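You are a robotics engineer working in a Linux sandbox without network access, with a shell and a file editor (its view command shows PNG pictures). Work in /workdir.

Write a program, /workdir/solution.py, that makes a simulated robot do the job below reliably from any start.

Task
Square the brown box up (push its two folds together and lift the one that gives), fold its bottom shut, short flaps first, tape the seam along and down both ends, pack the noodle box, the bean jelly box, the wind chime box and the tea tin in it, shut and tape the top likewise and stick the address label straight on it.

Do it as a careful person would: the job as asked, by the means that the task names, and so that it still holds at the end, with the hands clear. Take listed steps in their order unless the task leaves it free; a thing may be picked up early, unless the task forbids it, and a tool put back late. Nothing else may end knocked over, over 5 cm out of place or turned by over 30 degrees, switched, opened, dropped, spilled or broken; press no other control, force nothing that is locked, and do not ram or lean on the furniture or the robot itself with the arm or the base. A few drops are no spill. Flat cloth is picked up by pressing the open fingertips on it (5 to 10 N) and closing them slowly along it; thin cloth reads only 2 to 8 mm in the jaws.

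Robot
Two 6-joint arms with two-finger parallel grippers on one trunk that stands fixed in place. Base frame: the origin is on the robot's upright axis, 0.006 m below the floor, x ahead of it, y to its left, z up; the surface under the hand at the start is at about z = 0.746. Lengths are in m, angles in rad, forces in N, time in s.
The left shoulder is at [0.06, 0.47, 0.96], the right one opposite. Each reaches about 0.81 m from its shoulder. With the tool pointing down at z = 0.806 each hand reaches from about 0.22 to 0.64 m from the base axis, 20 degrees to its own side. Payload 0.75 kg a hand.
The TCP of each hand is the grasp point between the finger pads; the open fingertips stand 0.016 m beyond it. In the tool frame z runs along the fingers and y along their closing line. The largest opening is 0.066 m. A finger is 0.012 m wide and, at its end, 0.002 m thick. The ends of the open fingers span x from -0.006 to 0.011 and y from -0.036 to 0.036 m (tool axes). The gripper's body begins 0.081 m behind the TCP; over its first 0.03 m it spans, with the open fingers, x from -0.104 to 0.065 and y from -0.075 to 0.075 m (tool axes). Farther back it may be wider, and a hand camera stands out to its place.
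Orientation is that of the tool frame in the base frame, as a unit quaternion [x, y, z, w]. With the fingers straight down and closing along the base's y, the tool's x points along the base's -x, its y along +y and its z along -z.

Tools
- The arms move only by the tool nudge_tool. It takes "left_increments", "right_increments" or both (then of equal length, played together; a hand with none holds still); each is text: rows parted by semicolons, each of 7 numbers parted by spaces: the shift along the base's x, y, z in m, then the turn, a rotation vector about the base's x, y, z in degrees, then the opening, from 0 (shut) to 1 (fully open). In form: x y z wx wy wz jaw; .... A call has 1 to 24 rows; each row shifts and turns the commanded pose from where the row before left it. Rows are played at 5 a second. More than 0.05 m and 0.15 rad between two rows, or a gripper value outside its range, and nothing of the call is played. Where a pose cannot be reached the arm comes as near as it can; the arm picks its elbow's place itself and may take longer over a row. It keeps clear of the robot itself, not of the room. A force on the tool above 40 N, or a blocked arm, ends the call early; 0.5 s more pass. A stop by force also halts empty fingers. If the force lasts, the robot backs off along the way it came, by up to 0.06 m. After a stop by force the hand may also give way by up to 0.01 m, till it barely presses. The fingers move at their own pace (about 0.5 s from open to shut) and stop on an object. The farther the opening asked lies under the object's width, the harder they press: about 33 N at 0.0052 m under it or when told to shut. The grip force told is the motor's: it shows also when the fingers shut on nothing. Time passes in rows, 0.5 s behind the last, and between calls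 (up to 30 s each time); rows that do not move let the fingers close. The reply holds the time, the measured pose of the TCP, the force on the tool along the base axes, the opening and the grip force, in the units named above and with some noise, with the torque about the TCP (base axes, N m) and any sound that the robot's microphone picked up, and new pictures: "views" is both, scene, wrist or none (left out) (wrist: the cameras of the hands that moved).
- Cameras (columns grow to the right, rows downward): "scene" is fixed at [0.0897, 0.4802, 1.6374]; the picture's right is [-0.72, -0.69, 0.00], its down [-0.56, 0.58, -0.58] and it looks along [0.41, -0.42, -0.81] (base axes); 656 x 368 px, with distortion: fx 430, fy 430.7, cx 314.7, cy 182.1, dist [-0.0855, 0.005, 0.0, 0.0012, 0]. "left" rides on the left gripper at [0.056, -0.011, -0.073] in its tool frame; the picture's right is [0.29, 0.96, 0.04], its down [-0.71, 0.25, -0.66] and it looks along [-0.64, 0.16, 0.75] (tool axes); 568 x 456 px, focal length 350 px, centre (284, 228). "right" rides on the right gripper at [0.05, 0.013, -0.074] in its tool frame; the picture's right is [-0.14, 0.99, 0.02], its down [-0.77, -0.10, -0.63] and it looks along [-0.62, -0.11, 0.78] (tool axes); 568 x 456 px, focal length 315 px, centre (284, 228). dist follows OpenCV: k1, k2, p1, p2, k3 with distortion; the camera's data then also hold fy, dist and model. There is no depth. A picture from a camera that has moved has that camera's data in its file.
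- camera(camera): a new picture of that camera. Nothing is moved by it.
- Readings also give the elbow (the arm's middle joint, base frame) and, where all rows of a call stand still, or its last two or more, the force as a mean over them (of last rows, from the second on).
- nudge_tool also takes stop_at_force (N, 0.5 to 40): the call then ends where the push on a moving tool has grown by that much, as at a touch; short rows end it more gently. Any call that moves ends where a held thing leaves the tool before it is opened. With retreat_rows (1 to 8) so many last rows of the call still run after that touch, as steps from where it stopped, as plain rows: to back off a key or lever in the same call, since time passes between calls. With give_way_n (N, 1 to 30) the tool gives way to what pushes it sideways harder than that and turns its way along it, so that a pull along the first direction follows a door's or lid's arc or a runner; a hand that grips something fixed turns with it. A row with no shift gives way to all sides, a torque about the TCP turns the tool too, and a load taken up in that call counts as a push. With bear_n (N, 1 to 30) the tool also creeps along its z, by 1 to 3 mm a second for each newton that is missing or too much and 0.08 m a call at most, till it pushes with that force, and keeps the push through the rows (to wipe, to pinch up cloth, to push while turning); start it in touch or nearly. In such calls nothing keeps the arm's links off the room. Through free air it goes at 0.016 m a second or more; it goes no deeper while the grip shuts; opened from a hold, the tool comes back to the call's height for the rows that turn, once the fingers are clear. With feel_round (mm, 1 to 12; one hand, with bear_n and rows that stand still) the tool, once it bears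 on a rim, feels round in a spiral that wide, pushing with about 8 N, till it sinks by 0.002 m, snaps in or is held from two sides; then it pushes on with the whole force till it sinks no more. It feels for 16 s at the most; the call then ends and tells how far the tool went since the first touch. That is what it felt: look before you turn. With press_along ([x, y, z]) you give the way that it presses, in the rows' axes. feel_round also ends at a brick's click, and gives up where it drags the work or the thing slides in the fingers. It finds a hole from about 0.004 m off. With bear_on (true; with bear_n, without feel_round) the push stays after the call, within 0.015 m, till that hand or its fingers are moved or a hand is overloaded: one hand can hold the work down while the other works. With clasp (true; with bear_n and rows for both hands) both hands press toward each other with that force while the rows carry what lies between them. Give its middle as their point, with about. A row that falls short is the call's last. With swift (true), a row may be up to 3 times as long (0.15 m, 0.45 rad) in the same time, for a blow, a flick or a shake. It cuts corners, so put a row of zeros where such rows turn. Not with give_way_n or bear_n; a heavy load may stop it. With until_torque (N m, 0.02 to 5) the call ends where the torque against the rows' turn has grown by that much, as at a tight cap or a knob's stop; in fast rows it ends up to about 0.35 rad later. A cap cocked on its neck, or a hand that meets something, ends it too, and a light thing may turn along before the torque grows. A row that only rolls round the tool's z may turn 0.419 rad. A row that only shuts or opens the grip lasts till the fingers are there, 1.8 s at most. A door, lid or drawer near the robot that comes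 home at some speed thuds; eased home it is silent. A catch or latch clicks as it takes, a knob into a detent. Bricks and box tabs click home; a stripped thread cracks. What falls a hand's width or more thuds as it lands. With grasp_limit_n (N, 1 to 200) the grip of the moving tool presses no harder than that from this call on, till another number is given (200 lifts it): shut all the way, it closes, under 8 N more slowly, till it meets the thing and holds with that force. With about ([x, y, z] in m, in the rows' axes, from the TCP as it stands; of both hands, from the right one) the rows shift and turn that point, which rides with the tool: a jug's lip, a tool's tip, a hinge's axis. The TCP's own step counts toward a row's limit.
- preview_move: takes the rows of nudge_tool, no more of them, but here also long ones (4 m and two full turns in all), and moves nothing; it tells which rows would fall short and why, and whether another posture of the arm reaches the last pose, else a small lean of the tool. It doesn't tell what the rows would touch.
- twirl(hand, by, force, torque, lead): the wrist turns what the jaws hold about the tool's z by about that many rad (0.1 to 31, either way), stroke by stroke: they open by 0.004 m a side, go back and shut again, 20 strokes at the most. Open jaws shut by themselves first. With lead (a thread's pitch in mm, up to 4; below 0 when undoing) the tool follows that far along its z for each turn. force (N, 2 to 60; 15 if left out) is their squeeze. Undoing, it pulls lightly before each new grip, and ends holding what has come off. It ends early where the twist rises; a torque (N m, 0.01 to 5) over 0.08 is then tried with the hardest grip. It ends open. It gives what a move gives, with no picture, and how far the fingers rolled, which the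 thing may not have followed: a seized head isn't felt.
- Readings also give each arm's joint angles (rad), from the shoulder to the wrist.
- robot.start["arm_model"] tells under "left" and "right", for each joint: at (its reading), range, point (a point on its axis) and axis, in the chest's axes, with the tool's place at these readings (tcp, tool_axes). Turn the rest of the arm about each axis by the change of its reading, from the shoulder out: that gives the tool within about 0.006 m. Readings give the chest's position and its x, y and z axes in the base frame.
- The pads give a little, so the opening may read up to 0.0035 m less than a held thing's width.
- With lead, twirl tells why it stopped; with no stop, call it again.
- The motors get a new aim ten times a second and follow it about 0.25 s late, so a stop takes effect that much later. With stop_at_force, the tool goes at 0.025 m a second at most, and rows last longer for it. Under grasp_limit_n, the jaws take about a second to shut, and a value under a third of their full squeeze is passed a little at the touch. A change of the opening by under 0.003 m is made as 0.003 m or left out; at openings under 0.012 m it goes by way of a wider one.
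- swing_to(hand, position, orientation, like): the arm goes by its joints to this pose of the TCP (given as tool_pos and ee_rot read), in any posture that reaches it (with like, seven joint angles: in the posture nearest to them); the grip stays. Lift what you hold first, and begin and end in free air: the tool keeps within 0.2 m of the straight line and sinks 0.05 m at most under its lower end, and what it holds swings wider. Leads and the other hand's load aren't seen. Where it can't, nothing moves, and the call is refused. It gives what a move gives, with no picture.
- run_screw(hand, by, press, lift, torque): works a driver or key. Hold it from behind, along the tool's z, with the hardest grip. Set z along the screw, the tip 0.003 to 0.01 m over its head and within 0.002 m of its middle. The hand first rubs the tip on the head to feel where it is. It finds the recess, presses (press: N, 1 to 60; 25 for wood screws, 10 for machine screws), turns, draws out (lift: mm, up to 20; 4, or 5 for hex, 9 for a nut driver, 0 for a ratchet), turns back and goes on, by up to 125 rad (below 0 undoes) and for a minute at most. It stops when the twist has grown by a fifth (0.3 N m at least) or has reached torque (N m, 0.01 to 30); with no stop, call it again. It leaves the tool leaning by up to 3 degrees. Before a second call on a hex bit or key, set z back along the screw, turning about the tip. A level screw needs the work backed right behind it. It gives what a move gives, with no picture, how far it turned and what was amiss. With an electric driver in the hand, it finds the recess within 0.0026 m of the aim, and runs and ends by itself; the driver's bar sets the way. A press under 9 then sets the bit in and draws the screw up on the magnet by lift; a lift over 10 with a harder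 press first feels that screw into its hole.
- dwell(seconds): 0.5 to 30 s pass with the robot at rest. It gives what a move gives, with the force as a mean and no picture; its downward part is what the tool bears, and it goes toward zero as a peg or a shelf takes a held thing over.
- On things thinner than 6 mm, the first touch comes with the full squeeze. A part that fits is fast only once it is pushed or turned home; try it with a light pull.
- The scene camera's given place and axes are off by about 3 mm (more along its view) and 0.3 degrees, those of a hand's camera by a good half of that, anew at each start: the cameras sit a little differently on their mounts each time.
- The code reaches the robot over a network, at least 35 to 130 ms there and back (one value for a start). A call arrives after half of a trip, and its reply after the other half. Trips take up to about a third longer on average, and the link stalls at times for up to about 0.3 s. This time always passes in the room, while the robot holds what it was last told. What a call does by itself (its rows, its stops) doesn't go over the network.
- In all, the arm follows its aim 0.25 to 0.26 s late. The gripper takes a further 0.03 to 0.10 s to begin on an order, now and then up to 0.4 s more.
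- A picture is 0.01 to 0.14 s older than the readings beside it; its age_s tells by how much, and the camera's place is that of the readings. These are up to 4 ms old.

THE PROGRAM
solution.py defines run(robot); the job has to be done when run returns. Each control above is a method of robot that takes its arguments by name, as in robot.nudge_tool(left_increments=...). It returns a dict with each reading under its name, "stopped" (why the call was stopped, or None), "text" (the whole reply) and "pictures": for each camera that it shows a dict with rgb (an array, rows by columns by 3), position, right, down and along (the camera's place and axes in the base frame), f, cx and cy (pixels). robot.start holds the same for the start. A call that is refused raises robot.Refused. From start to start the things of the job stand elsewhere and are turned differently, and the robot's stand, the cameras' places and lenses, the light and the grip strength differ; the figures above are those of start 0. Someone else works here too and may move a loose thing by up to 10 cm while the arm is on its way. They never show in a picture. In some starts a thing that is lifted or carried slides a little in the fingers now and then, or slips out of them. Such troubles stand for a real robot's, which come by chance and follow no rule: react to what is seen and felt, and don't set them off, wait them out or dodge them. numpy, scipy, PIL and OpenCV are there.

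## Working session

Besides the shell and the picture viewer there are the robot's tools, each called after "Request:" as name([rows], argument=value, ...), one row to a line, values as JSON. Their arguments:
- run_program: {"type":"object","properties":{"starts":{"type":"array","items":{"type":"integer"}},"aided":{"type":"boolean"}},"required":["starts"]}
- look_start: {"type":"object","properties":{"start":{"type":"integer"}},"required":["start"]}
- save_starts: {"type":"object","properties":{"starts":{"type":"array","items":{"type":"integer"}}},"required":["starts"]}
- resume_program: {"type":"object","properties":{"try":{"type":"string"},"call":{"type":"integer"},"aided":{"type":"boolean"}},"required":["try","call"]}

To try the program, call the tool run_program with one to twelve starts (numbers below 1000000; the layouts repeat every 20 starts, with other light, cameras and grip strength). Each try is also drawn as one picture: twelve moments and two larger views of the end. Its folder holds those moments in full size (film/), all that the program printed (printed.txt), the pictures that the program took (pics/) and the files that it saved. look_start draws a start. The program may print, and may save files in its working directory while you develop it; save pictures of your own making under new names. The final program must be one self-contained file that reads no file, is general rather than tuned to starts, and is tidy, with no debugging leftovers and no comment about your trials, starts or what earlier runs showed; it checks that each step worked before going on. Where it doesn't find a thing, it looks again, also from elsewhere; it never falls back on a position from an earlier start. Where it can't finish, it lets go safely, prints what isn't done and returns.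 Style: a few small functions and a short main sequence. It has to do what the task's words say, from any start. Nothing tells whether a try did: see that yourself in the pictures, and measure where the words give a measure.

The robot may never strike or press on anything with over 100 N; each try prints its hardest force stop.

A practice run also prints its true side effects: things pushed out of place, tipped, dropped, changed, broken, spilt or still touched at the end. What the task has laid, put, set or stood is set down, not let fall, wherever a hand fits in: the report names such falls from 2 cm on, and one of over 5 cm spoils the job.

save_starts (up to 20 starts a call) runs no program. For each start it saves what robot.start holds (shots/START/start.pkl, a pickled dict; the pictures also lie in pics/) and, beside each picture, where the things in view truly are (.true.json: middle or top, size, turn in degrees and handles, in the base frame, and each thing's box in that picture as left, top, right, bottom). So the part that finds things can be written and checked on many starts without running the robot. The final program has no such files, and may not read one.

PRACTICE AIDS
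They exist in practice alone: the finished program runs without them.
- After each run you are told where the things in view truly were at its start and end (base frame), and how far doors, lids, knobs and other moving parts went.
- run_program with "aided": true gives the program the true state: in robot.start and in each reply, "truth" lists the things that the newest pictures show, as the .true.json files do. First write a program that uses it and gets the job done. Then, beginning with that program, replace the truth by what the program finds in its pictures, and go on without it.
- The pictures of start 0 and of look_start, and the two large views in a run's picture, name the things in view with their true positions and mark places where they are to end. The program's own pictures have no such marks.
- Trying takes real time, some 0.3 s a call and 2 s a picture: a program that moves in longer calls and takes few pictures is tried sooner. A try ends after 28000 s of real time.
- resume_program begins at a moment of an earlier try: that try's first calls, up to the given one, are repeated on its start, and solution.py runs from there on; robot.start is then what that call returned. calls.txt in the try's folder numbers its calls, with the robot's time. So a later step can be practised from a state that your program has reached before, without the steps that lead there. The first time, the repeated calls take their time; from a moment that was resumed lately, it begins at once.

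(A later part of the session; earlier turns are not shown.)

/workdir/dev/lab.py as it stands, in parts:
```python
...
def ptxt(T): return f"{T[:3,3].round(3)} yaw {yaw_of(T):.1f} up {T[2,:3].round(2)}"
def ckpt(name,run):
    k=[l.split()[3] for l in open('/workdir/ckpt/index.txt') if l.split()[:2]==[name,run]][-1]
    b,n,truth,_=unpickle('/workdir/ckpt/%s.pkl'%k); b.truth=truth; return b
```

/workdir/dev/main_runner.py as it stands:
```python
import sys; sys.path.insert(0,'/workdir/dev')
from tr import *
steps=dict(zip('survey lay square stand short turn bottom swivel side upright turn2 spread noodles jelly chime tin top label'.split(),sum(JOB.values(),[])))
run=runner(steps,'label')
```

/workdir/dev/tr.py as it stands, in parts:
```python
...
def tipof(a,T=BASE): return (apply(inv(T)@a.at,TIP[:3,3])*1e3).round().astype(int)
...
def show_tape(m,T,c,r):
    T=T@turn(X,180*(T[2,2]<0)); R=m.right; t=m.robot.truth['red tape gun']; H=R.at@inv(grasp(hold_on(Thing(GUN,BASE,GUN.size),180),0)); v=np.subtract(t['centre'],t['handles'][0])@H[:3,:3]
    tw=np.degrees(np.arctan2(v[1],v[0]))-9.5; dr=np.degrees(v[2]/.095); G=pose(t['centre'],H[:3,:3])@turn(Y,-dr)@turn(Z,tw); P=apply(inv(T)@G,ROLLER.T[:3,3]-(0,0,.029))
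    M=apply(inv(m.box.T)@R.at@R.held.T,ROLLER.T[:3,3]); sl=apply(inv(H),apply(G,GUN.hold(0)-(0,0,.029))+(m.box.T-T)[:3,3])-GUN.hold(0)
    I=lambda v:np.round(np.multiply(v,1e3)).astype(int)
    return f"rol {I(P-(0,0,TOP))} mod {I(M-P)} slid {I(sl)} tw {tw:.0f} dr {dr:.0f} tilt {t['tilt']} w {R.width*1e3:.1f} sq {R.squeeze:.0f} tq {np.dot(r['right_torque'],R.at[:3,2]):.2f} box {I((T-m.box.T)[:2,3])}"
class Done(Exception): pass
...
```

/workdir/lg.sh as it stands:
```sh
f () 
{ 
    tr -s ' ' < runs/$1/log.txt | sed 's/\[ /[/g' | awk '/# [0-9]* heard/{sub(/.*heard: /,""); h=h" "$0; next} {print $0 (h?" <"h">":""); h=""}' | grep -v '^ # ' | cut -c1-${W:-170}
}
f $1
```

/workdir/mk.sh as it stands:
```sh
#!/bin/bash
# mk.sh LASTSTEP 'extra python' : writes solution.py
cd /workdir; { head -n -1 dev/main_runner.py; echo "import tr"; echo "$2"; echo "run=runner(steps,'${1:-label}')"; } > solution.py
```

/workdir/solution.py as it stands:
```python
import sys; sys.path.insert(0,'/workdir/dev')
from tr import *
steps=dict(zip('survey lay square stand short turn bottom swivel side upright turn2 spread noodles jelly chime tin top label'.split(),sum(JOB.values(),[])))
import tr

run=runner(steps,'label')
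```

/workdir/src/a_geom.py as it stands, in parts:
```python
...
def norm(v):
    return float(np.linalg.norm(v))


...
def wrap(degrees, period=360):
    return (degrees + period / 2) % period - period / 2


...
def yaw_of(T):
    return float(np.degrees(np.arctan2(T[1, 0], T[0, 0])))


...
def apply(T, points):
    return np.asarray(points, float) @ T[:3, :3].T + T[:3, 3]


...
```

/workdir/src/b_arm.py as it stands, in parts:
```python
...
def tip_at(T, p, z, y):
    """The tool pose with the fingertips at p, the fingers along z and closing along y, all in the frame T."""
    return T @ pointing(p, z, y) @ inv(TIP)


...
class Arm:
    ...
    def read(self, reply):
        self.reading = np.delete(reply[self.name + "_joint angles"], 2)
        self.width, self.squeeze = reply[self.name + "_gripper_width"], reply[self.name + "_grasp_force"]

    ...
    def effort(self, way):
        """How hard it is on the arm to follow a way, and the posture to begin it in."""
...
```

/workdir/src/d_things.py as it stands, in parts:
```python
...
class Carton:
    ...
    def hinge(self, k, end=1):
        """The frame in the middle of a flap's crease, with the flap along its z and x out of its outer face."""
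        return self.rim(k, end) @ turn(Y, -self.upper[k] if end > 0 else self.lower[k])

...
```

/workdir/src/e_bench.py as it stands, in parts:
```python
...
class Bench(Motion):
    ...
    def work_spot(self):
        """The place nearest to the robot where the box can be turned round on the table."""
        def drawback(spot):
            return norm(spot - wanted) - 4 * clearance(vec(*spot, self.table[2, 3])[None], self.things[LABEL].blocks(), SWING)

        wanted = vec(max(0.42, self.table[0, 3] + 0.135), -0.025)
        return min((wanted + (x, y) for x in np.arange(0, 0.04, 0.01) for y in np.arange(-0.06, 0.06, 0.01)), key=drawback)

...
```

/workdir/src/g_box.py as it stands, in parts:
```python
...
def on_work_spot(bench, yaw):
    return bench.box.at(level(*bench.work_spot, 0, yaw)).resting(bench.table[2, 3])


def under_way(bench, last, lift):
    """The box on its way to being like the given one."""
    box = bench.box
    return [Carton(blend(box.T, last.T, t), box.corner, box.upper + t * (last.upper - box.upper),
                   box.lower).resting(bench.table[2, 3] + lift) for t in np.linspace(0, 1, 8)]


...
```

```bash
cd /workdir && cat dev/lab.py dev/dry.py; ls ckpt | grep 153_start14
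```

```text
"""Development helpers: loads src/*.py into this namespace, logs, truth."""
import glob, pickle, sys, traceback
for _f in sorted(glob.glob('/workdir/src/*.py')):
    exec(compile(open(_f).read(), _f, 'exec'))
np.set_printoptions(precision=3, suppress=True, linewidth=200)
_log = None; DRY = False
def log(*a):
    global _log
    if _log is None: _log = open('log.txt', 'a')
    print(*a, file=_log, flush=True)
STD = ('clock','left_','right_','chest','left joints','right joints')
class Spy:
    """Counts calls and logs anything unusual in replies."""
    def __init__(s, robot, n=0): s._r = robot; s.n = n; s.start = robot.start; s.Refused = robot.Refused; s.truth = {}
    def __getattr__(s, name):
        def call(**kw):
            s.n += 1
            r = getattr(s._r, name)(**kw)
            extra = [l for l in r['text'].split('\n') if not l.startswith(STD+('stops so far',)) and l != 'taken']
            if 'left_torque' in r: print(s.n,r['clock'],*[v for a in('left','right') for k in('_joint angles','_contact_force','_torque') for v in r[a+k]],file=open('readings.txt','a'))
            if extra: log('  #', s.n, *extra)
            if r['pictures'] and 'truth' in r: s.fresh = {t['name']: t for t in r['truth']}; s.truth.update(s.fresh)
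            return r
        return call
def box_state(spy, cams=('scene',)):
    T = {}
    for c in cams: spy.camera(camera=c); T.update(spy.fresh)
    s = ' '.join(''.join(w[0] for w in n.split()[2:]) + '=%.0f' % t['now'] for n, t in sorted(T.items(), key=lambda k: k[0].split()[::-1]) if 'now' in t)
    b = T.get('brown box'); i = T.get('brown box inside')
    return f"[{spy.n}] {s} | " + (f"{b['centre']} {b['yaw']} {b['tilt']}" if b else '') + (f" in {i['top']} {i['yaw']}" if i else '')
def err(arm): return ((arm.at - arm.aim)[:3, 3] * 1000).round(1)
def ortho(v, T, xr, yr, res=0.0004, grid=0.02):
    """Picture resampled on the xy plane of pose T, x to the right and y up, with a grid."""
    xs = np.arange(*xr, res); ys = np.arange(*yr, res)[::-1]
    G = np.stack([*np.meshgrid(xs, ys), np.zeros((len(ys), len(xs)))], -1)
    im = np.nan_to_num(v.sample(v.project(apply(T, G)))).astype(np.uint8)[..., ::-1].copy()
    if grid:
        o = im.copy()
        for g in np.arange(np.ceil(xr[0]/grid), xr[1]/grid) * grid:
            c = int((g - xr[0]) / res); cv2.line(o, (c, 0), (c, len(ys)), (0, 255, 0) if abs(g) > 1e-6 else (0, 0, 255))
        for g in np.arange(np.ceil(yr[0]/grid), yr[1]/grid) * grid:
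            r = int((ys[0] - g) / res); cv2.line(o, (0, r), (len(xs), r), (0, 255, 0) if abs(g) > 1e-6 else (0, 0, 255))
        im = cv2.addWeighted(im, 0.7, o, 0.3, 0)
        for g in np.arange(np.ceil(xr[0]/grid), xr[1]/grid) * grid: cv2.putText(im, '%d' % round(g*1000), (int((g - xr[0]) / res) + 1, 10), 0, 0.35, (0, 0, 255))
        for g in np.arange(np.ceil(yr[0]/grid), yr[1]/grid) * grid: cv2.putText(im, '%d' % round(g*1000), (1, int((ys[0] - g) / res) - 1), 0, 0.35, (0, 0, 255))
    return im
import os
KINDS={k.name:k for k in (NOODLES,JELLY,CHIME,TIN,GUN,LABEL)}
class _P(pickle.Pickler):
    def persistent_id(s,o): return o.name if isinstance(o,Kind) else 'robot' if isinstance(o,Spy) else None
def unpickle(f,spy=None):
    u=pickle.Unpickler(open(f,'rb')); u.persistent_load=lambda n:KINDS.get(n,spy); return u.load()
def dump(o,f): _P(open(f,'wb')).dump(o)
def save(b, name):
    """Checkpoint: resume with resume_program(try, call=n)."""
    spy = b.robot; r = b.call('dwell',seconds=0.5)
    print(name, os.path.basename(os.getcwd()), spy.n, key(r), file=open('/workdir/ckpt/index.txt', 'a'))
    dump((b, spy.n, spy.truth, name), '/workdir/ckpt/%s.pkl' % key(r))
    log('CKPT', name, os.path.basename(os.getcwd()), spy.n, 't=%.0f'%r['clock'])
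def key(r): return '%.1f_%.4f_%.4f_%.4f' % (r['clock'], sum(r['left_tool_pos']), sum(r['right_tool_pos']), sum(r['left_joint angles'])+sum(r['right_joint angles']))
def load(robot):
    k = vec(*map(float, key(robot.start).split('_')))
    f = min(glob.glob('/workdir/ckpt/*.pkl'), key=lambda f: norm((vec(*map(float, os.path.basename(f)[:-4].split('_'))) - k) * (0.0001, 1, 1, .3)))
    spy=Spy(robot); b, spy.n, spy.truth, name = unpickle(f,spy)
    if norm(k-vec(*map(float, os.path.basename(f)[:-4].split('_'))))>.01: log('loaded', f, key(robot.start))
    for a in b.arms: a.read(robot.start)
    return b, name
def guard(f):
    def run(robot):
        try: f(robot)
        except Exception as e: log('FAIL',repr(e)[:200],'>'.join(f'{x.name}:{x.lineno}' for x in traceback.extract_tb(e.__traceback__) if '/src/' in x.filename or not isinstance(e,Trouble)))
    return run
def thing(spy,name):
    t=spy.truth.get(name,{}); return {k:t[k] for k in ('centre','yaw','tilt','handles','size') if k in t}
ROLLER0=vec(.1415,-.0505,.029)
def true_gun_in_hand(spy,R):
    """tool pose in the gun frame"""
    spy.camera(camera='right'); t=spy.truth['red tape gun']; c,h=apply(inv(R.at),[t['centre'],t['handles'][0]])
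    x=unit((c-h)*(1,0,1)); T=pose((c[0],0.017,c[2]),np.column_stack([x,Y,np.cross(x,Y)]))@shift(0,0,-.029)
    return inv(T)
def true_flat(spy,name,cam='scene'):
    spy.camera(camera=cam); t=spy.truth[name]; return level(*t['centre'][:2],t['foot_top_z'][0],t['yaw'])
def true_box(spy,cams=('scene',)):
    """frame: x left->right wall, y front->back, z toward the bottom flaps; returns T, a"""
    T={}
    for c in dict.fromkeys(cams+('left','right')):
        if c in cams or sum('brown box' in n for n in T)<5: spy.camera(camera=c); T.update(spy.fresh)
    if sum('brown box' in n for n in T)<3: return BASE,np.nan
    walls={k:T['brown box %s wall'%k] for k in ('left','right','back') if 'brown box %s wall'%k in T}
    a=np.mean([180-w['now'] if k=='back' else w['now'] for k,w in walls.items()]) if walls else 90
    s=vec(cos(a),sin(a),0); n=vec(sin(a),-cos(a),0)
    mid={'front':-.08*s-.002*Y,'back':.08*s+.002*Y,'left':-.115*X-.002*n,'right':.115*X+.002*n}
    P=[(mid['front'],T['brown box']['centre'])] if 'brown box' in T else []
    P+=[(mid[k],w['centre']) for k,w in walls.items()]
    for k in mid:
        for e,sg in (('bottom',1),('top',-1)):
            f=T.get(f'brown box {k} {e} flap')
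            if f: P.append((mid[k]+sg*Z*(.0505 if k in('front','back') else .0465),f['pivot']))
    A,Bm=np.array(P).transpose(1,0,2); Rm=Rotation.align_vectors(Bm-Bm.mean(0),A-A.mean(0))[0].as_matrix()
    return pose(Bm.mean(0)-Rm@A.mean(0),Rm),a
def ptxt(T): return f"{T[:3,3].round(3)} yaw {yaw_of(T):.1f} up {T[2,:3].round(2)}"
def ckpt(name,run):
    k=[l.split()[3] for l in open('/workdir/ckpt/index.txt') if l.split()[:2]==[name,run]][-1]
    b,n,truth,_=unpickle('/workdir/ckpt/%s.pkl'%k); b.truth=truth; return b
"""Kinematics-only run with true places: python3 dev/dry.py first last [layouts]"""
import sys,os,time; sys.path.insert(0,'/workdir/dev'); sys.path.insert(0,'/workdir')
os.makedirs('/workdir/tmp/dry',exist_ok=True); os.chdir('/workdir/tmp/dry')
import lab; from data import *
import solution, tr; tr.TRACE.clear()
tr.log=lambda *a: OUT.append(' '.join(map(str,a)).strip()); tr.VERBOSE='-v' in sys.argv; args=[a for a in sys.argv[1:] if a!='-v']
class Fake:
    class Refused(Exception): pass
    def __init__(s,start): s.start=start; s.state=dict(start); s.t=0; s.n=0; s.truth={}
    def out(s,dt):
        s.t+=dt; s.n+=1
        for a in s.b.arms:
            s.state[a.name+'_joint angles']=np.insert(a.wanted,2,0); s.state[a.name+'_gripper_width']=a.opening; s.state[a.name+'_grasp_force']=22
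            if a.opening==0:
                for t in s.b.things.values():
                    if norm(apply(t.T,t.kind.hold(t.size) if t.kind is not LABEL else (0,0,9))-apply(a.aim,TIP[:3,3]))<.035: s.state[a.name+'_gripper_width']=t.blocks()[-1].size[1]
                if a.cargo: s.state[a.name+'_gripper_width']=a.width
        return dict(s.state,text='',stopped=None)
    def swing_to(s,**k): return s.out(2)
    def nudge_tool(s,**k): return s.out(.6+max(v.count(';')+1 for v in k.values() if isinstance(v,str))/5)
    def dwell(s,seconds): return s.out(seconds)
Bench.snap=lambda b,arm=None: None
Bench.locate=lambda b,kind,views,near=None:(b.things[kind],1)
Bench.refine=lambda b,t,*a:(t,1)
def fb(b,**k):
    for a in b.free_arms():
        b.look(a,b.box.T[:3,3],0,45,.38)
    return b.box
Bench.find_box=fb
if os.path.exists('/workdir/dev/dry_more.py'): exec(open('/workdir/dev/dry_more.py').read())
names=list(solution.steps); QUIET=[]
CACHE=args[0][0]=='+'; args[0]=args[0].lstrip('+')
if ':' in args[0]: first,args[0]=args[0].split(':'); QUIET=names[:names.index(first)]
if 'square' in QUIET: solution.steps['square']=lambda b: setattr(b,'box',lying_carton(*(apply(b.box.T,(.1,0,0))[:2]*(0,1)+(b.work_spot[0],0)),b.table[2,3],yaw_of(b.box.T),90))
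for s,T in layouts():
    if args[1:] and str(s) not in args[1:]: continue
    OUT=[]; f=Fake(pickle.load(open(f'/workdir/shots/{s}/start.pkl','rb'))); b=f.b=Bench(f); p=true_flatbox(T); t0=time.time()
    b.box=lying_carton(*p,2); b.table=shift(np.clip(p[0]-.16,.235,.325),0,p[2])
    T.setdefault('red tape gun',dict(centre=[p[0]+.04,-.44],yaw=10,size=[0,0,0]))
    for n,(k,dy) in TRUE.items(): b.things[k]=Thing(k,level(*T[n]['centre'][:2],p[2],T[n]['yaw']+dy),vec(*T[n]['size'])[[1,0,2] if dy else [0,1,2]] if len(k.size) else vec())
    m=T.get('magazine bundle')
    if m: C=np.vstack(MAP)+p[2]*Z; b.clutter=C[Block(level(*m['centre'][:2],p[2],m['yaw']),vec(*m['size'])).gaps(C)<.005][::3]
    for a in b.arms: b.swing(a,PARKED)
    try:
        if CACHE: name='load'; b,f.state=unpickle(f'{s}_{QUIET[-1]}.pkl'); b.robot=f; f.b=b
        for name in names[len(QUIET) if CACHE else 1:names.index(args[0])+1]:
            k=len(OUT); solution.steps[name](b)
            b.robot=None; dump((b,{k:v for k,v in f.state.items() if k!='pictures'}),f'{s}_{name}.pkl'); b.robot=f
            if len(OUT)>k: OUT.insert(k,f'[{name}]')
            OUT[:]=[o for o in OUT if not o.startswith('>')]
            if name in QUIET and name!='lay': del OUT[k:]
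    except Exception as e: OUT.append(f'FAIL [{name}] {e} @'+'>'.join(x.name for x in traceback.extract_tb(e.__traceback__) if '/src/' in x.filename))
    print(s,'t=%.0f cpu=%.0f'%(f.t,time.time()-t0),' | '.join(OUT),flush=True)
```

```bash
cd /workdir/tmp && cat > t14.py <<'E'
import sys; sys.path.insert(0,'/workdir/dev')
from tr import *
b=ckpt('short','153_start14'); print(b.work_spot,b.table[:3,3],yaw_of(b.table),ptxt(b.box.T),b.things[LABEL].T[:3,3])
arm=b.right
def costs(b):
    last=on_work_spot(b,ASLANT)
    def on_edge(box,out,lean,along,spin): return tip_at(box.hinge(3),(CARD/2,along,FLAP-.022+out),(0,-sin(lean),-cos(lean)),spin*X)
    for lean in (0,10,20,30,40,50,60,70):
        row=[]
        for along in (0,.03,-.03):
            for spin in (1,-1):
                way=[on_edge(*s,lean,along,spin) for s in [(b.box,.045)]+[(k,0) for k in under_way(b,last,0)]+[(last,.045)]]
                row.append('%.2f'%arm.effort(way)[0])
        way=[on_edge(*s,lean,0,1) for s in [(b.box,.045)]+[(k,0) for k in under_way(b,last,0)]+[(last,.045)]]
        print(lean,row,[round(norm(apply(T,-HAND*Z)-arm.shoulder),3) for T in way[::3]])
costs(b)
E
python3 t14.py
```

```text
[ 0.498 -0.025] [0.363 0.025 0.738] 4.0 [ 0.493 -0.02   0.87 ] yaw -88.8 up [0. 0. 1.] [0.678 0.249 0.738]
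0 ['inf', 'inf', 'inf', 'inf', 'inf', 'inf'] [0.631, 0.598, 0.583, 0.6]
10 ['inf', 'inf', 'inf', 'inf', 'inf', 'inf'] [0.604, 0.578, 0.578, 0.605]
20 ['inf', 'inf', 'inf', 'inf', 'inf', 'inf'] [0.576, 0.557, 0.573, 0.609]
30 ['inf', 'inf', 'inf', 'inf', 'inf', 'inf'] [0.548, 0.538, 0.568, 0.612]
40 ['inf', 'inf', 'inf', 'inf', 'inf', 'inf'] [0.52, 0.519, 0.563, 0.615]
50 ['inf', 'inf', 'inf', 'inf', 'inf', 'inf'] [0.494, 0.502, 0.559, 0.616]
60 ['inf', 'inf', 'inf', 'inf', 'inf', 'inf'] [0.47, 0.488, 0.556, 0.617]
70 ['inf', 'inf', 'inf', 'inf', 'inf', 'inf'] [0.45, 0.477, 0.554, 0.617]
```

```bash
cd /workdir/tmp && cat > t15.py <<'E'
import sys; sys.path.insert(0,'/workdir/dev')
from tr import *
seen={}
for l in open('/workdir/ckpt/index.txt'):
    n,run=l.split()[:2]
    if n=='survey' and int(run[:3])>=115: seen[int(run.split('start')[1])]=run
for s in sorted(seen):
    try: b=ckpt('survey',seen[s])
    except Exception as e: print(s,'x'); continue
    print(seen[s],b.table[:3,3].round(3),round(yaw_of(b.table)),'spot',b.work_spot.round(3),'box',b.box.T[:2,3].round(2),round(yaw_of(b.box.T)),'gun',b.things[GUN].T[:2,3].round(2),round(yaw_of(b.things[GUN].T)),'label',b.things[LABEL].T[:2,3].round(2))
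E
python3 t15.py; ls ../runs/153_start14 | head -30
```

```text
149_start0 [ 0.264 -0.009  0.746] -2 spot [ 0.42  -0.025] box [ 0.45 -0.01] -91 gun [ 0.48 -0.34] 5 label [0.61 0.3 ]
149_start1 [0.315 0.028 0.747] 5 spot [ 0.45  -0.025] box [ 0.51 -0.02] -85 gun [ 0.56 -0.36] 47 label [0.63 0.3 ]
149_start2 [ 0.262 -0.032  0.735] -7 spot [ 0.42  -0.025] box [ 0.46 -0.09] -112 gun [ 0.5  -0.44] -29 label [0.61 0.18]
149_start3 [ 0.319 -0.028  0.738] -5 spot [ 0.454 -0.025] box [ 0.46 -0.11] -94 gun [ 0.57 -0.4 ] 31 label [0.64 0.15]
149_start4 [ 0.287 -0.025  0.741] -5 spot [ 0.422 -0.025] box [ 0.47 -0.01] -94 gun [ 0.48 -0.36] 35 label [0.65 0.29]
149_start5 [ 0.236 -0.012  0.743] -3 spot [ 0.42  -0.025] box [ 0.4 -0.1] -70 gun [ 0.5  -0.37] 50 label [0.56 0.25]
139_start6 [ 0.22  -0.008  0.737] -2 spot [ 0.42  -0.025] box [ 0.39 -0.11] -68 gun [ 0.5  -0.48] 22 label [0.57 0.17]
139_start7 [ 0.224 -0.008  0.73 ] -2 spot [ 0.42  -0.025] box [ 0.41 -0.08] -92 gun [ 0.43 -0.42] -4 label [0.57 0.23]
136_start8 [ 0.316 -0.006  0.742] -1 spot [ 0.451 -0.025] box [ 0.45 -0.05] -98 gun [ 0.58 -0.41] 17 label [0.65 0.29]
139_start9 [0.307 0.027 0.745] 5 spot [ 0.442 -0.025] box [ 0.46 -0.01] -103 gun [ 0.58 -0.35] 41 label [0.6  0.33]
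139_start10 [ 0.295 -0.026  0.753] -5 spot [ 0.43  -0.025] box [ 0.43 -0.08] -84 gun [ 0.45 -0.4 ] 9 label [0.65 0.24]
136_start11 [0.251 0.022 0.734] 5 spot [ 0.42  -0.025] box [ 0.43 -0.03] -97 gun [ 0.53 -0.35] 53 label [0.51 0.38]
139_start12 [ 0.267 -0.028  0.742] -6 spot [ 0.42  -0.025] box [ 0.47 -0.11] -77 gun [ 0.51 -0.44] 35 label [0.64 0.1 ]
139_start13 [0.26  0.005 0.742] 1 spot [ 0.42  -0.025] box [ 0.46 -0.05] -97 gun [ 0.5  -0.37] -20 label [0.59 0.26]
153_start14 [0.363 0.025 0.738] 4 spot [ 0.498 -0.025] box [ 0.5  -0.03] -87 gun [ 0.65 -0.33] 50 label [0.68 0.25]
153_start15 [0.22  0.004 0.748] 1 spot [ 0.42  -0.025] box [0.41 0.02] -89 gun [ 0.45 -0.31] 35 label [0.55 0.34]
153_start16 [0.332 0.006 0.736] 1 spot [ 0.467 -0.025] box [ 0.47 -0.1 ] -100 gun [ 0.59 -0.34] -19 label [0.71 0.21]
153_start17 [ 0.275 -0.024  0.746] -5 spot [ 0.42  -0.025] box [0.4  0.05] -82 gun [ 0.54 -0.46] 29 label [0.62 0.21]
153_start18 [ 0.304 -0.005  0.734] -1 spot [ 0.439 -0.025] box [ 0.49 -0.04] -90 gun [ 0.53 -0.39] 26 label [0.64 0.27]
153_start19 [0.231 0.02  0.736] 5 spot [ 0.42  -0.025] box [ 0.42 -0.03] -85 gun [ 0.48 -0.37] 23 label [0.54 0.3 ]
calls.txt
film
film.png
fit_061_cal.pkl
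fit_068_noodle.pkl
fit_073_close.pkl
fit_088_chime.pkl
fit_093_close.pkl
fit_108_tea.pkl
fit_113_close.pkl
fit_129_tape.pkl
fit_135_close.pkl
fit_170_box.pkl
fit_197_box.pkl
fit_213_box.pkl
fit_229_box.pkl
fit_247_box.pkl
fit_289_box.pkl
log.txt
pics
printed.txt
readings.txt
scan.pkl
solution.py
```

View /workdir/runs/153_start14/film.png

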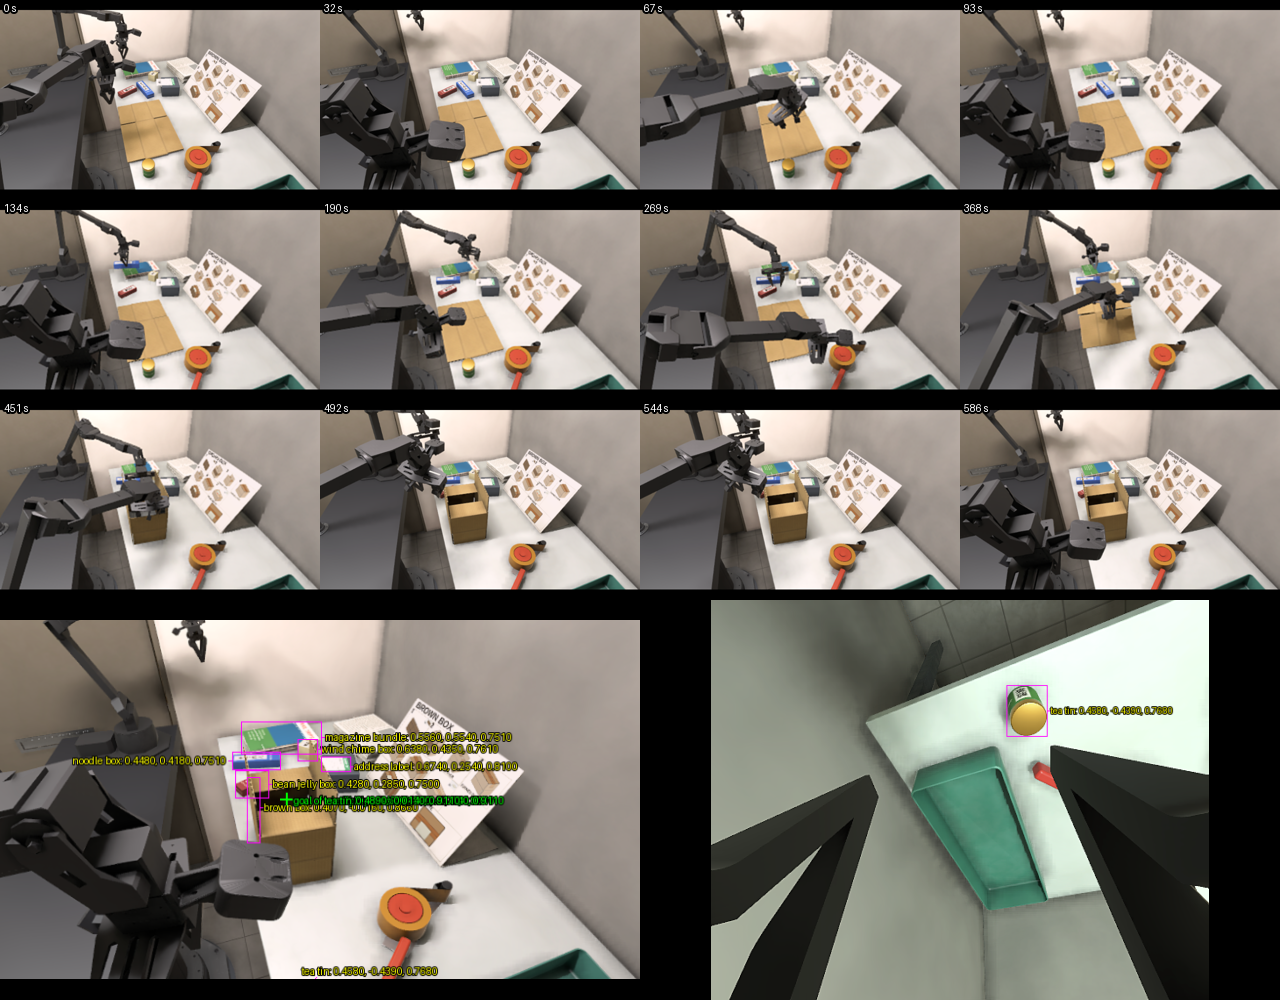

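```bash
cd /workdir/tmp && cat > t14.py <<'E'
import sys; sys.path.insert(0,'/workdir/dev')
from tr import *
b=ckpt('short','153_start14')
for x in (.42,.47,.5):
  for z,low in ((0,0),(1,90)):
    b.__dict__['work_spot']=vec(x,-.025); b.box.lower[:]=low; b.box=on_work_spot(b,ACROSS); last=on_work_spot(b,ASLANT)
    for arm in b.arms:
        def on_edge(box,out,lean,along,spin): return tip_at(box.hinge(3),(CARD/2,along,FLAP-.022+out),(0,-arm.sign*sin(lean),-cos(lean)),spin*X)
        row=[]
        for lean in (30,40,50,60):
            row.append(str(lean)+':'+' '.join('%.2f'%min(arm.effort([on_edge(*s,lean,along,spin) for s in [(b.box,.045)]+[(k,0) for k in under_way(b,last,0)]+[(last,.045)]])[0] for spin in (1,-1)) for along in (0,.03,-.03)))
        print(x,low,arm.name,row)
E
python3 t14.py; cat ../dev/dry_more.py
```

```text
0.42 0 left ['30:inf inf 0.91', '40:0.61 1.44 0.20', '50:0.12 0.43 0.09', '60:2.39 1.21 2.34']
0.42 0 right ['30:0.30 0.42 0.22', '40:0.29 0.44 0.19', '50:0.27 0.45 0.16', '60:0.25 0.44 0.14']
0.42 90 left ['30:0.77 inf 0.25', '40:0.17 0.57 0.03', '50:1.05 0.56 2.36', '60:1.32 2.17 0.74']
0.42 90 right ['30:0.04 0.07 0.03', '40:0.05 0.10 0.03', '50:0.07 0.14 0.04', '60:0.09 0.18 0.05']
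0.47 0 left ['30:inf inf inf', '40:1.23 inf 0.48', '50:0.33 0.95 0.08', '60:1.51 0.80 inf']
0.47 0 right ['30:1.28 inf 1.00', '40:1.34 inf 0.99', '50:1.37 inf 0.96', '60:1.36 inf 0.92']
0.47 90 left ['30:1.56 inf 0.63', '40:0.46 1.24 0.11', '50:0.54 0.38 1.13', '60:2.36 2.69 1.37']
0.47 90 right ['30:0.43 0.64 0.30', '40:0.52 0.81 0.34', '50:0.62 0.99 0.39', '60:0.74 1.18 0.45']
0.5 0 left ['30:inf inf inf', '40:inf inf 0.80', '50:0.59 1.48 0.17', '60:0.95 0.51 1.81']
0.5 0 right ['30:inf inf inf', '40:inf inf inf', '50:inf inf inf', '60:inf inf inf']
0.5 90 left ['30:inf inf 1.04', '40:0.80 inf 0.25', '50:0.30 0.69 0.72', '60:2.31 2.30 1.66']
0.5 90 right ['30:1.09 1.51 0.80', '40:1.30 inf 0.92', '50:1.53 inf 1.05', '60:inf inf 1.19']
_hd=lab.hold_down
def hd(b,T):
    try: _hd(b,T)
    except Trouble as e:
        if 'level' not in str(e): raise
lab.hold_down=hd
lab.check_gun=lambda b,**k:None

_play=Motion.play; NEAR={}
def play(m,paths,**k):
    if any(a.busy for a in m.arms) or len(paths)==2 or norm(m.left.aim[:3,3]-m.right.aim[:3,3])<.35:
        n=max(map(len,paths.values()))
        for i in range(0,n,2):
            ql,qr=(paths[a][min(i,len(paths[a])-1)] if a in paths else a.goal for a in m.arms)
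            g=clearance(m.left.hand_points(m.left.fk(ql),m.left.opening),m.right.blocks(qr))
            if g<NEAR.get('g',.018): NEAR.update(g=g,at='>'.join(x.name+':%d'%x.lineno for x in traceback.extract_stack() if '/src/' in x.filename and 'b_arm' not in x.filename)+' %d/%d'%(i,n))
    _play(m,paths,**k)
    if NEAR: OUT.append('HANDS %.0f %s'%(NEAR['g']*1e3,NEAR['at'])); NEAR.clear()
if os.environ.get("HANDS"): Motion.play=play
if os.environ.get('NP'): Arm.pressing=lambda a,T,*k:T
lab.is_taped=lambda b:b.find_box()
if os.environ.get('TAB'):
    _ch=Arm.choose
    def ch(a,way_of,blocks,touched=(),br=(),**R):
        p=_ch(a,way_of,blocks,touched,br,**R); key=os.environ['TAB']
        if key in R and p.cost>float(os.environ.get('MIN',1)):
            for v in R[key]:
                q=_ch(a,way_of,blocks,touched,br,**{**R,key:[v]})
                if q.q is None: print(v,'inf'); continue
                P=hand_skin(round(q.opening,3)); P=P[P[:,2]<-.03]
                print(v,'%.2f'%q.cost,tr.short(q.choice),'strain',np.round([min(map(a.strain,a.postures(T))) for T in q.way],1),'gap',[int(1e3*clearance(a.hand_points(T,q.opening),blocks)) for T in q.way],'touch',[int(1e3*clearance(apply(T,P),touched)) for T in q.way])
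        return p
    Arm.choose=ch
lab.label_error=lambda b,place,slope:(b.look(b.right,place[:3,3],15,60,.3),BASE)[1]

_ft=lab.find_tube
lab.find_tube=lambda b,g,c:_ft(b,g,{85:88}.get(c,c))
_ap=lab.apart
def ap(A,B):
    r=_ap(A,B)
    if sys._getframe(1).f_code.co_name=='length': return vec(.39 if 'first_length' in sys._getframe(2).f_locals else .4,0)
    return r
lab.feel_table=lambda b,a:b.table[2,3]
lab.apart=ap
if not os.environ.get('TAPE'): lab.run_tape=lambda b:None
tr.save=lambda b,n:None
if os.environ.get('WHERE'):
    _re=Bench.reach
    def re_(b,arm,plan):
        if plan.cost>.7 and plan.q is not None:
            P=np.array([arm.hand_points(T,plan.opening) for T in plan.way]); best=min(((k.gaps(np.vstack(P)).min(),k.gaps(np.vstack(P)).argmin(),t) for t in b.things.values() for k in t.blocks()),key=lambda v:v[0])
            i,j=np.unravel_index(best[1],P.shape[:2]); OUT.append(f"{best[2].kind.name[:7]} at {apply(inv(best[2].T),P[i,j]).round(3)} tool {apply(inv(plan.way[i]),P[i,j]).round(3)} spot {b.work_spot.round(3)}")
        _re(b,arm,plan)
    Bench.reach=re_
```

```bash
cd /workdir && W=200 ./lg.sh 153_start16 | sed -n '/CKPT side/,/RETRY/p' | head -20; echo; W=200 ./lg.sh 153_start18 | sed -n '/CKPT turn /,$p' | grep -v locate | head -40
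```

```text
CKPT side 153_start16 339 t=678
 box [71, 76] moved [6. 24.] -0 c=88 [-31 1 -14 0] err [1. -1. 0.] 0.5 c=92 b[90 90 90 90] t[1 1 -12 -1]
CKPT upright 153_start16 360 t=724
 box [72, 76] moved [-0. -1.] -0 c=88 [-41 0 -12 2] err [1. -0. 0.] 0.7 c=92 b[90 90 90 90] t[1 0 -12 -1]
CKPT turn2 153_start16 378 t=754
 box [79, 80] moved [3. 3.] 0 c=88 [-42 -53 -11 -50] err [1. -0. 0.] 0.6 c=92 b[90 90 90 90] t[1 -51 -12 -54]
RETRY 393 Trouble('the flaps do not stay open') spread_flaps:339

CKPT turn 153_start18 227 t=476
 > hold [0.001 0.001 -0.001]
 box [92] moved [13. -8.] 4 c=92 [90 90 90 90] err [-0. 0. 0.] 0.5 c=92 b[90 90 90 90] t[-0 -0 0 1]
CKPT shut1 153_start18 240 t=500
 close tape [0 0 1] z-0 [56] change [-0.1 -0.1]
 hold [70, 76, 31] [0.7 0.5 -1.9 -0.1 -2.8 -0.7]
 hold [61, 59, 47] [-0.5 0.3 -0.5 -0.3 -1.2 -0.4]
 hold [50, 49, 51] [6.1 0.7 -1.9 0. -5.5 -1.3] < rip, rip>
 > landed 0.0102 < rip>
 > hold [0.002 0. 0. ] < rip rip>
 box [85] moved [27. -13.] 4 c=92 [90 90 90 90] err [-1. -0. 0.] 0.6 c=92 b[90 90 90 90] t[-0 -0 0 0] < rip, rip, rip rip, rip, rip rip, rip rip snap>
 > [0.63 0.57 0.48 0.05 0.04 0.03 0.02 0.06]
 > [0.27 0.24 0.25 0.26 0.28 0.26 0.27 0.27]
 > [0.56 0.57 0.54 0.56 0.56 0.54 0.55 0.56 0.53 0.55 0.54 0.54 0.51 0.54 0.53 0.5 0.52 0.51 0.5 0.52 0.51 0.7 ]
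RETRY 313 Trouble('the tape does not lie all along the seam') seal_bottom:5>tape_seam:178
 box [80, 80] moved [-0. 0.] 0 c=92 [84 89 90 89] err [-1. -0. 0.] 0.6 c=92 b[90 90 90 90] t[-0 1 0 0]
 > hold [0. -0.002 0. ]
 box [81, 80] moved [7. -2.] -0 c=90 [89 90 90 90] err [3. -1. 0.] 0.4 c=92 b[90 90 90 90] t[-0 1 0 0]
CKPT shut1 153_start18 368 t=752
 close tape [0 1 0] z-0 [55] change [-0.4 -0.2]
 hold [82, 70, 32] [4.1 0.7 -3.7 -1.3 2.3 -0.9]
 plan right 1.43 open=0 lean=-3 (card 30@0 strain 1.26@0/25 d=0.552 q=[0.3 0.6 1. -1.4 -0.8 1.4]; gap 30@0)
 hold [53, 33, 15] [1. -0. -0.7 -0.1 1.3 -0.7]
 hold [45, 45, 35] [7.6 0.1 -0.7 -0.2 -0.1 -0.8] < rip, rip>
 > landed 0.009 < rip>
 > hold [0.002 0.001 0.001] < rip rip>
 box [80, 80] moved [34. -12.] 4 c=90 [89 90 90 90] err [1. -1. 0.] 0.4 c=92 b[90 90 90 90] t[-0 2 0 -0] < rip, rip rip, rip, rip rip, rip rip snap>
 > [0.6 0.61 0.62 0.38 0.04 0.02 0.03 0.04]
 plan right 1.35 open=0.066 asid=-30 stee=-16 fart=0 (card 30@0 strain 1.18@0/1 d=0.589 q=[0.1 0.8 0.7 0.7 1.7 -1.5]; gap 30@0)
 > [0.4 0.42 0.42 0.41 0.37 0.4 0.39 0.41]
 > [0.53 0.54 0.55 0.56 0.55 0.54 0.55 0.55 0.54 0.56 0.54 0.52 0.52 0.53 0.51 0.51 0.51 0.51 0.5 0.5 0.53 0.67]
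RETRY 441 Trouble('the tape does not lie all along the seam') seal_bottom:5>tape_seam:178
 box [81, 81] moved [-1. 0.] -0 c=91 [84 90 90 90] err [1. -1. 0.] 0.3 c=92 b[90 90 90 90] t[-0 2 0 -0]
 plan left 0.95 open=0.046 (card 7@18 strain 1.08@16/19 d=0.581 q=[0.8 0.8 0.8 0.1 0.9 0.5]; gap 30@0)
 > hold [-0.001 -0.003 -0.001]
 box [86] moved [5. -3.] 0 c=90 [88 91 90 89] err [3. -1. 0.] 0.5 c=92 b[90 90 90 90] t[-0 2 0 0]
CKPT shut1 153_start18 494 t=1001
 close tape [0 1 1] z-0 [54] change [-0.4 -0.3]
 ! 511 a move was cut short: stopped in row 9 (right hand): the held thing left the tool; the commanded pose is now the measured one
RETRY 552 Trouble('the tape gun is not to be found') seal_bottom:5>tape_seam:172>again:82>take_gun:49>find:164
```

```bash
cd /workdir && for d in runs/139_* runs/149_* runs/153_*; do echo -n "$(basename $d): "; W=300 ./lg.sh $(basename $d) | awk '/CKPT shut/{f=1; printf "%s ", $2} f&&/^ box/{match($0,/moved \[[^]]*\] -?[0-9]*/); printf "%s ", substr($0,RSTART+6,RLENGTH-6); g=1; f=0} g&&/^ > \[/{n=0; gsub(/[][>]/,""); for(i=1;i<=NF;i++) if($i>0.09) n++; printf "near%d; ", n; g=0}'; echo; done; cat dev/x_tp.py
```

```text
139_start10: shut1 [7. -3.] 1 near8; shut2 [0. -0.] 0 near8; 
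139_start12: shut1 [1. 1.] -0 near8; shut2 [0. 0.] -0 near8; 
139_start13: shut1 [-0. -0.] -0 near8; shut2 [-0. 0.] 0 near8; 
139_start6: 
139_start7: 
139_start9: shut1 [-1. 0.] 0 near8; shut2 [0. 0.] 0 near8; 
149_start0: shut1 [-0. 1.] 0 near8; shut2 [9. -7.] 2 shut2 [-0. 0.] 0 near8; 
149_start1: shut1 [3. -3.] 0 near8; shut2 [1. -0.] 0 near8; 
149_start2: shut1 [11. -6.] 1 near8; shut1 [-0. -1.] -0 near8; shut2 [8. -5.] 1 shut2 [-4. 3.] -0 shut2 
149_start3: shut1 [11. -3.] 1 near8; shut2 [-0. -0.] 0 near8; 
149_start4: shut1 [8. -4.] 1 near8; 
149_start5: 
153_start14: 
153_start15: shut1 [13. -3.] 1 near8; shut2 [0. 0.] 0 near8; 
153_start16: shut1 [9. -5.] 2 near8; 
153_start17: shut1 [14. -4.] 1 near8; shut2 [1. 1.] -0 near8; 
153_start18: shut1 [27. -13.] 4 near3; shut1 [34. -12.] 4 near4; shut1 
153_start19: shut1 [-0. 1.] -0 near8; shut2 [0. 0.] 0 near8; 
import tr
from tr import *
old=lab.run_tape
def rt(b):
    r=b.reach
    def reach(*a):
        r(*a); del b.reach; TRACE.update(every=1,upto=8,show=show_tape,cams=('scene','left'))
    b.reach=reach
    try: old(b)
    finally: TRACE.clear()
    if STOP: raise Trouble('done')
STOP=True
lab.run_tape=rt
```

```bash
cd /workdir && sed -i 's/upto=8/upto=40/' dev/x_tp.py && python3 - <<'E'
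s=open('/workdir/dev/tr.py').read()
s=s.replace("box {I((T-m.box.T)[:2,3])}\"","box {I((inv(m.box.T)@T)[:3,3])} {wrap(yaw_of(T)-yaw_of(m.box.T),180):.0f} up {T[2,:2].round(2)} L {tipof(m.left,m.box.T)}\"")
open('/workdir/dev/tr.py','w').write(s)
E
./mk.sh bottom 'tr.PERSIST=False; import x_tp'
```

```text
(no output)
```

Request:
resume_program(try="153_start18", call=240, aided=true)

```text
start 18: the program ran to its end; ended at 656 s after 151 calls; force stops 0; side effects: gift box back bottom is still touched; gift gun is still touched; picture: runs/154_start18/film.png
truly, at the start (base frame, m): noodle box middle [0.456, 0.201, 0.751], turned -101.0 degrees; brown box inside top [0.448, 0.04, 0.817], turned -91.0 degrees; bean jelly box middle [0.432, 0.292, 0.75], turned -82.0 degrees; wind chime box middle [0.36, -0.302, 0.763], turned 153.0 degrees; tea tin middle [0.498, 0.396, 0.769], turned -79.0 degrees; address label middle [0.646, 0.267, 0.809], turned -91.0 degrees; brown box back bottom flap middle [0.398, -0.119, 0.745], turned to 0.0 degrees (shut 90.0, open 0.0); brown box front bottom flap middle [0.401, 0.041, 0.736], turned to 0.0 degrees (shut 90.0, open 0.0); brown box left bottom flap middle [0.405, 0.076, 0.742], turned to 0.0 degrees (shut 90.0, open 0.0); brown box back wall middle [0.49, -0.121, 0.745], turned to 178.0 degrees (shut 90.0, open 0.0); brown box left wall middle [0.493, 0.074, 0.742], turned to 2.0 degrees (shut 90.0, open 0.0); brown box back top flap middle [0.581, -0.122, 0.745], turned to 0.0 degrees (shut 90.0, open 0.0); brown box front top flap middle [0.584, 0.038, 0.736], turned to 0.0 degrees (shut 90.0, open 0.0); brown box left top flap middle [0.58, 0.073, 0.742], turned to 0.0 degrees (shut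 90.0, open 0.0)
truly, at the end (base frame, m): brown box middle [0.412, -0.104, 0.865], turned -33.0 degrees; noodle box middle [0.387, 0.427, 0.751], turned 22.0 degrees; brown box inside top [0.457, -0.036, 0.91], turned -33.0 degrees; bean jelly box middle [0.432, 0.292, 0.75], turned -82.0 degrees; wind chime box middle [0.362, -0.511, 0.763], turned 112.0 degrees; tea tin middle [0.498, 0.396, 0.769], turned -79.0 degrees; address label middle [0.646, 0.267, 0.809], turned -91.0 degrees; brown box back bottom flap middle [0.474, 0.002, 0.916], turned to 90.3 degrees (shut 90.0, open 0.0); brown box back wall middle [0.496, 0.036, 0.865], turned to 87.7 degrees (shut 90.0, open 0.0); red tape gun middle [0.279, 0.082, 1.13], turned -32.0 degrees; brown box left bottom flap middle [0.391, 0.009, 0.912], turned to 90.0 degrees (shut 90.0, open 0.0); brown box front bottom flap middle [0.434, -0.07, 0.916], turned to 90.2 degrees (shut 90.0, open 0.0); brown box right bottom flap middle [0.517, -0.077, 0.912], turned to 90.0 degrees (shut 90.0, open 0.0); brown box back top flap middle [0.496, 0.036, 0.774], turned to 0.5 degrees (shut 90.0, open 0.0); brown box right wall middle [0.552, -0.098, 0.865], turned to 92.3 degrees (shut 90.0, open 0.0); brown box right top flap middle [0.552, -0.098, 0.778], turned to -0.0 degrees (shut 90.0, open 0.0)
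truly, parts that move: brown box back bottom flap turns from 90 (shut) to 0 (open) degrees: 0 at the start, 0 to 90.3 on the way, 90.3 at the end; brown box front bottom flap turns from 90 (shut) to 0 (open) degrees: 0 at the start, -0.3 to 90.3 on the way, 90.2 at the end; brown box left bottom flap turns from 90 (shut) to 0 (open) degrees: 0 at the start, 0 to 147.6 on the way, 90 at the end; brown box back wall turns from 90 (shut) to 0 (open) degrees: 178 at the start, 45 to 178 on the way, 87.7 at the end; brown box left wall turns from 90 (shut) to 0 (open) degrees: 2 at the start, 2 to 135 on the way, 92.3 at the end; brown box back top flap turns from 90 (shut) to 0 (open) degrees: 0 at the start, -0.3 to 1.1 on the way, 0.5 at the end; brown box front top flap turns from 90 (shut) to 0 (open) degrees: 0 at the start, -0.1 to 1.9 on the way, 0.1 at the end; brown box left top flap turns from 90 (shut) to 0 (open) degrees: 0 at the start, 0 to 0 on the way, 0 at the end
```

```bash
cd /workdir && W=200 ./lg.sh $(ls runs | tail -1) | sed 's/ slid [^]]*]//; s/ dr .* sq/ sq/' | head -50
```

```text
CKPT shut1 154_start18 241 t=501
 locate tape [0 1 1] 0.75 near
 close tape [0 0 1] z-0 [63] change [-0.2 -0.2]
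 hold [74, 78, 37] [0.7 -0.3 -1.8 -0.2 -2.7 -0.6]
 hold [60, 60, 48] [0.9 0.3 -0.6 -0.3 -1.1 -0.4]
 1/3 #270 rol [165 1 45] mod [-3 -1 0] tw 1 sq 23 tq 0.01 box [0 0 0] -1 up [-0. 0.] L [-23 -1 56]
 2/3 #274 rol [153 3 -49] mod [-2 -1 -2] tw 1 sq 23 tq -0.00 box [0 0 0] -1 up [-0. 0.] L [-23 -1 56]
 3/3 #278 rol [143 3 -49] mod [-3 -1 -1] tw 1 sq 23 tq -0.05 box [0 0 0] -1 up [-0. -0.] L [-23 -1 56]
 1/5 #282 rol [134 9 -50] mod [-53 -4 23] tw 19 sq 23 tq -1.06 box [0 0 0] -1 up [-0. -0.] L [-23 -1 56] < rip>
 2/5 #286 rol [134 9 -50] mod [-53 -4 23] tw 19 sq 23 tq -1.08 box [0 0 0] -1 up [-0. 0.] L [-23 -1 56]
 3/5 #290 rol [134 9 -50] mod [-53 -4 23] tw 19 sq 23 tq -1.09 box [0 0 0] -1 up [-0. 0.] L [-23 -1 56]
 4/5 #294 rol [134 9 -33] mod [-55 -4 24] tw 19 sq 23 tq -0.84 box [0 0 0] -1 up [-0. 0.] L [-23 -1 56] < rip>
 5/5 #298 rol [134 10 -11] mod [-55 -4 24] tw 19 sq 23 tq -0.78 box [0 0 0] -1 up [-0. 0.] L [-23 -1 56] < rip>
 1/2 #302 rol [135 6 -7] mod [-3 -6 8] tw 1 sq 23 tq 0.20 box [0 0 0] -1 up [-0. 0.] L [-22 0 56]
 2/2 #306 rol [136 5 13] mod [-3 -4 7] tw 1 sq 23 tq 0.14 box [0 0 0] -1 up [-0. 0.] L [-22 0 56]
 hold [50, 49, 50] [8.6 0.4 -0.3 0.2 -1.9 -1.2]
 1/2 #314 rol [118 3 22] mod [-5 -1 -1] tw 2 sq 23 tq 0.30 box [0 0 0] -1 up [-0. 0.] L [-22 0 56]
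 2/2 #318 rol [111 3 17] mod [-4 -2 -1] tw 1 sq 23 tq -0.01 box [0 0 0] -1 up [-0. 0.] L [-22 0 56]
 1/1 #322 rol [112 2 9] mod [-4 -1 -2] tw 1 sq 23 tq 0.22 box [0 0 0] -1 up [-0. 0.] L [-22 0 56] < rip>
 > landed 0.0075
 1/2 #326 rol [95 0 9] mod [-3 0 -1] tw 1 sq 23 tq 0.04 box [0 0 0] -1 up [-0. 0.] L [-22 0 56] < rip>
 2/2 #330 rol [86 -1 9] mod [-3 0 -1] tw 1 sq 23 tq 0.20 box [0 0 0] -1 up [-0. 0.] L [-22 0 56]
 1/1 #334 rol [75 -1 9] mod [-1 1 -1] tw 1 sq 23 tq 0.04 box [0 0 0] -1 up [-0. 0.] L [-22 0 56] < rip>
 1/1 #338 rol [75 -1 9] mod [-1 0 -1] tw 1 sq 24 tq 0.07 box [0 0 0] -1 up [-0. 0.] L [-23 -1 79]
 1/1 #343 rol [76 0 9] mod [-2 0 -1] tw 1 sq 23 tq 0.06 box [0 0 0] -1 up [0. 0.] L [-9 67 56]
 > hold [0.001 0.001 -0. ]
 1/4 #347 rol [37 0 9] mod [-2 0 -1] tw 1 sq 23 tq 0.01 box [0 0 0] -1 up [-0. 0.] L [-9 67 56] < rip>
 2/4 #351 rol [-23 -3 10] mod [-2 2 -2] tw 1 sq 23 tq -0.10 box [0 0 0] -1 up [0. -0.] L [-9 67 56] < rip, rip>
 3/4 #355 rol [-72 -3 10] mod [-3 0 -2] tw 1 sq 23 tq -0.08 box [0 0 0] -1 up [-0. 0.] L [-9 67 56] < rip, rip>
 4/4 #359 rol [-105 -1 11] mod [-9 3 -3] tw 2 sq 23 tq -0.45 box [0 1 0] -0 up [-0. -0.] L [-9 66 56] < rip, rip>
 1/3 #363 rol [-114 -2 11] mod [-5 3 -4] tw 1 sq 24 tq 0.29 box [0 1 0] -0 up [-0. -0.] L [-9 66 56]
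 2/3 #367 rol [-125 -2 14] mod [-6 3 -3] tw 1 sq 23 tq 0.23 box [0 1 0] -0 up [0. 0.] L [-9 66 56]
 3/3 #371 rol [-133 -3 -18] mod [-3 3 -2] tw 1 sq 23 tq 0.24 box [0 1 0] -0 up [0. -0.] L [-9 66 56]
 1/2 #375 rol [-130 4 -34] mod [12 -1 16] tw -7 sq 23 tq 0.62 box [0 1 0] -0 up [-0. -0.] L [-9 66 56] < rip>
 2/2 #379 rol [-131 2 -55] mod [15 1 15] tw -7 sq 23 tq 0.57 box [0 1 0] -0 up [0. 0.] L [-9 66 56]
 1/3 #383 rol [-149 0 -64] mod [17 0 15] tw -8 sq 23 tq 0.12 box [0 1 0] -0 up [-0. -0.] L [-9 66 56]
 2/3 #387 rol [-168 -1 -50] mod [17 2 11] tw -7 sq 23 tq 0.10 box [0 1 0] -0 up [-0. -0.] L [-9 66 56]
 3/3 #391 rol [-203 1 60] mod [22 1 8] tw -8 sq 23 tq 0.11 box [0 1 0] -0 up [-0. -0.] L [-9 66 56] < snap>
FAIL Trouble('done') tape_seam:173
```

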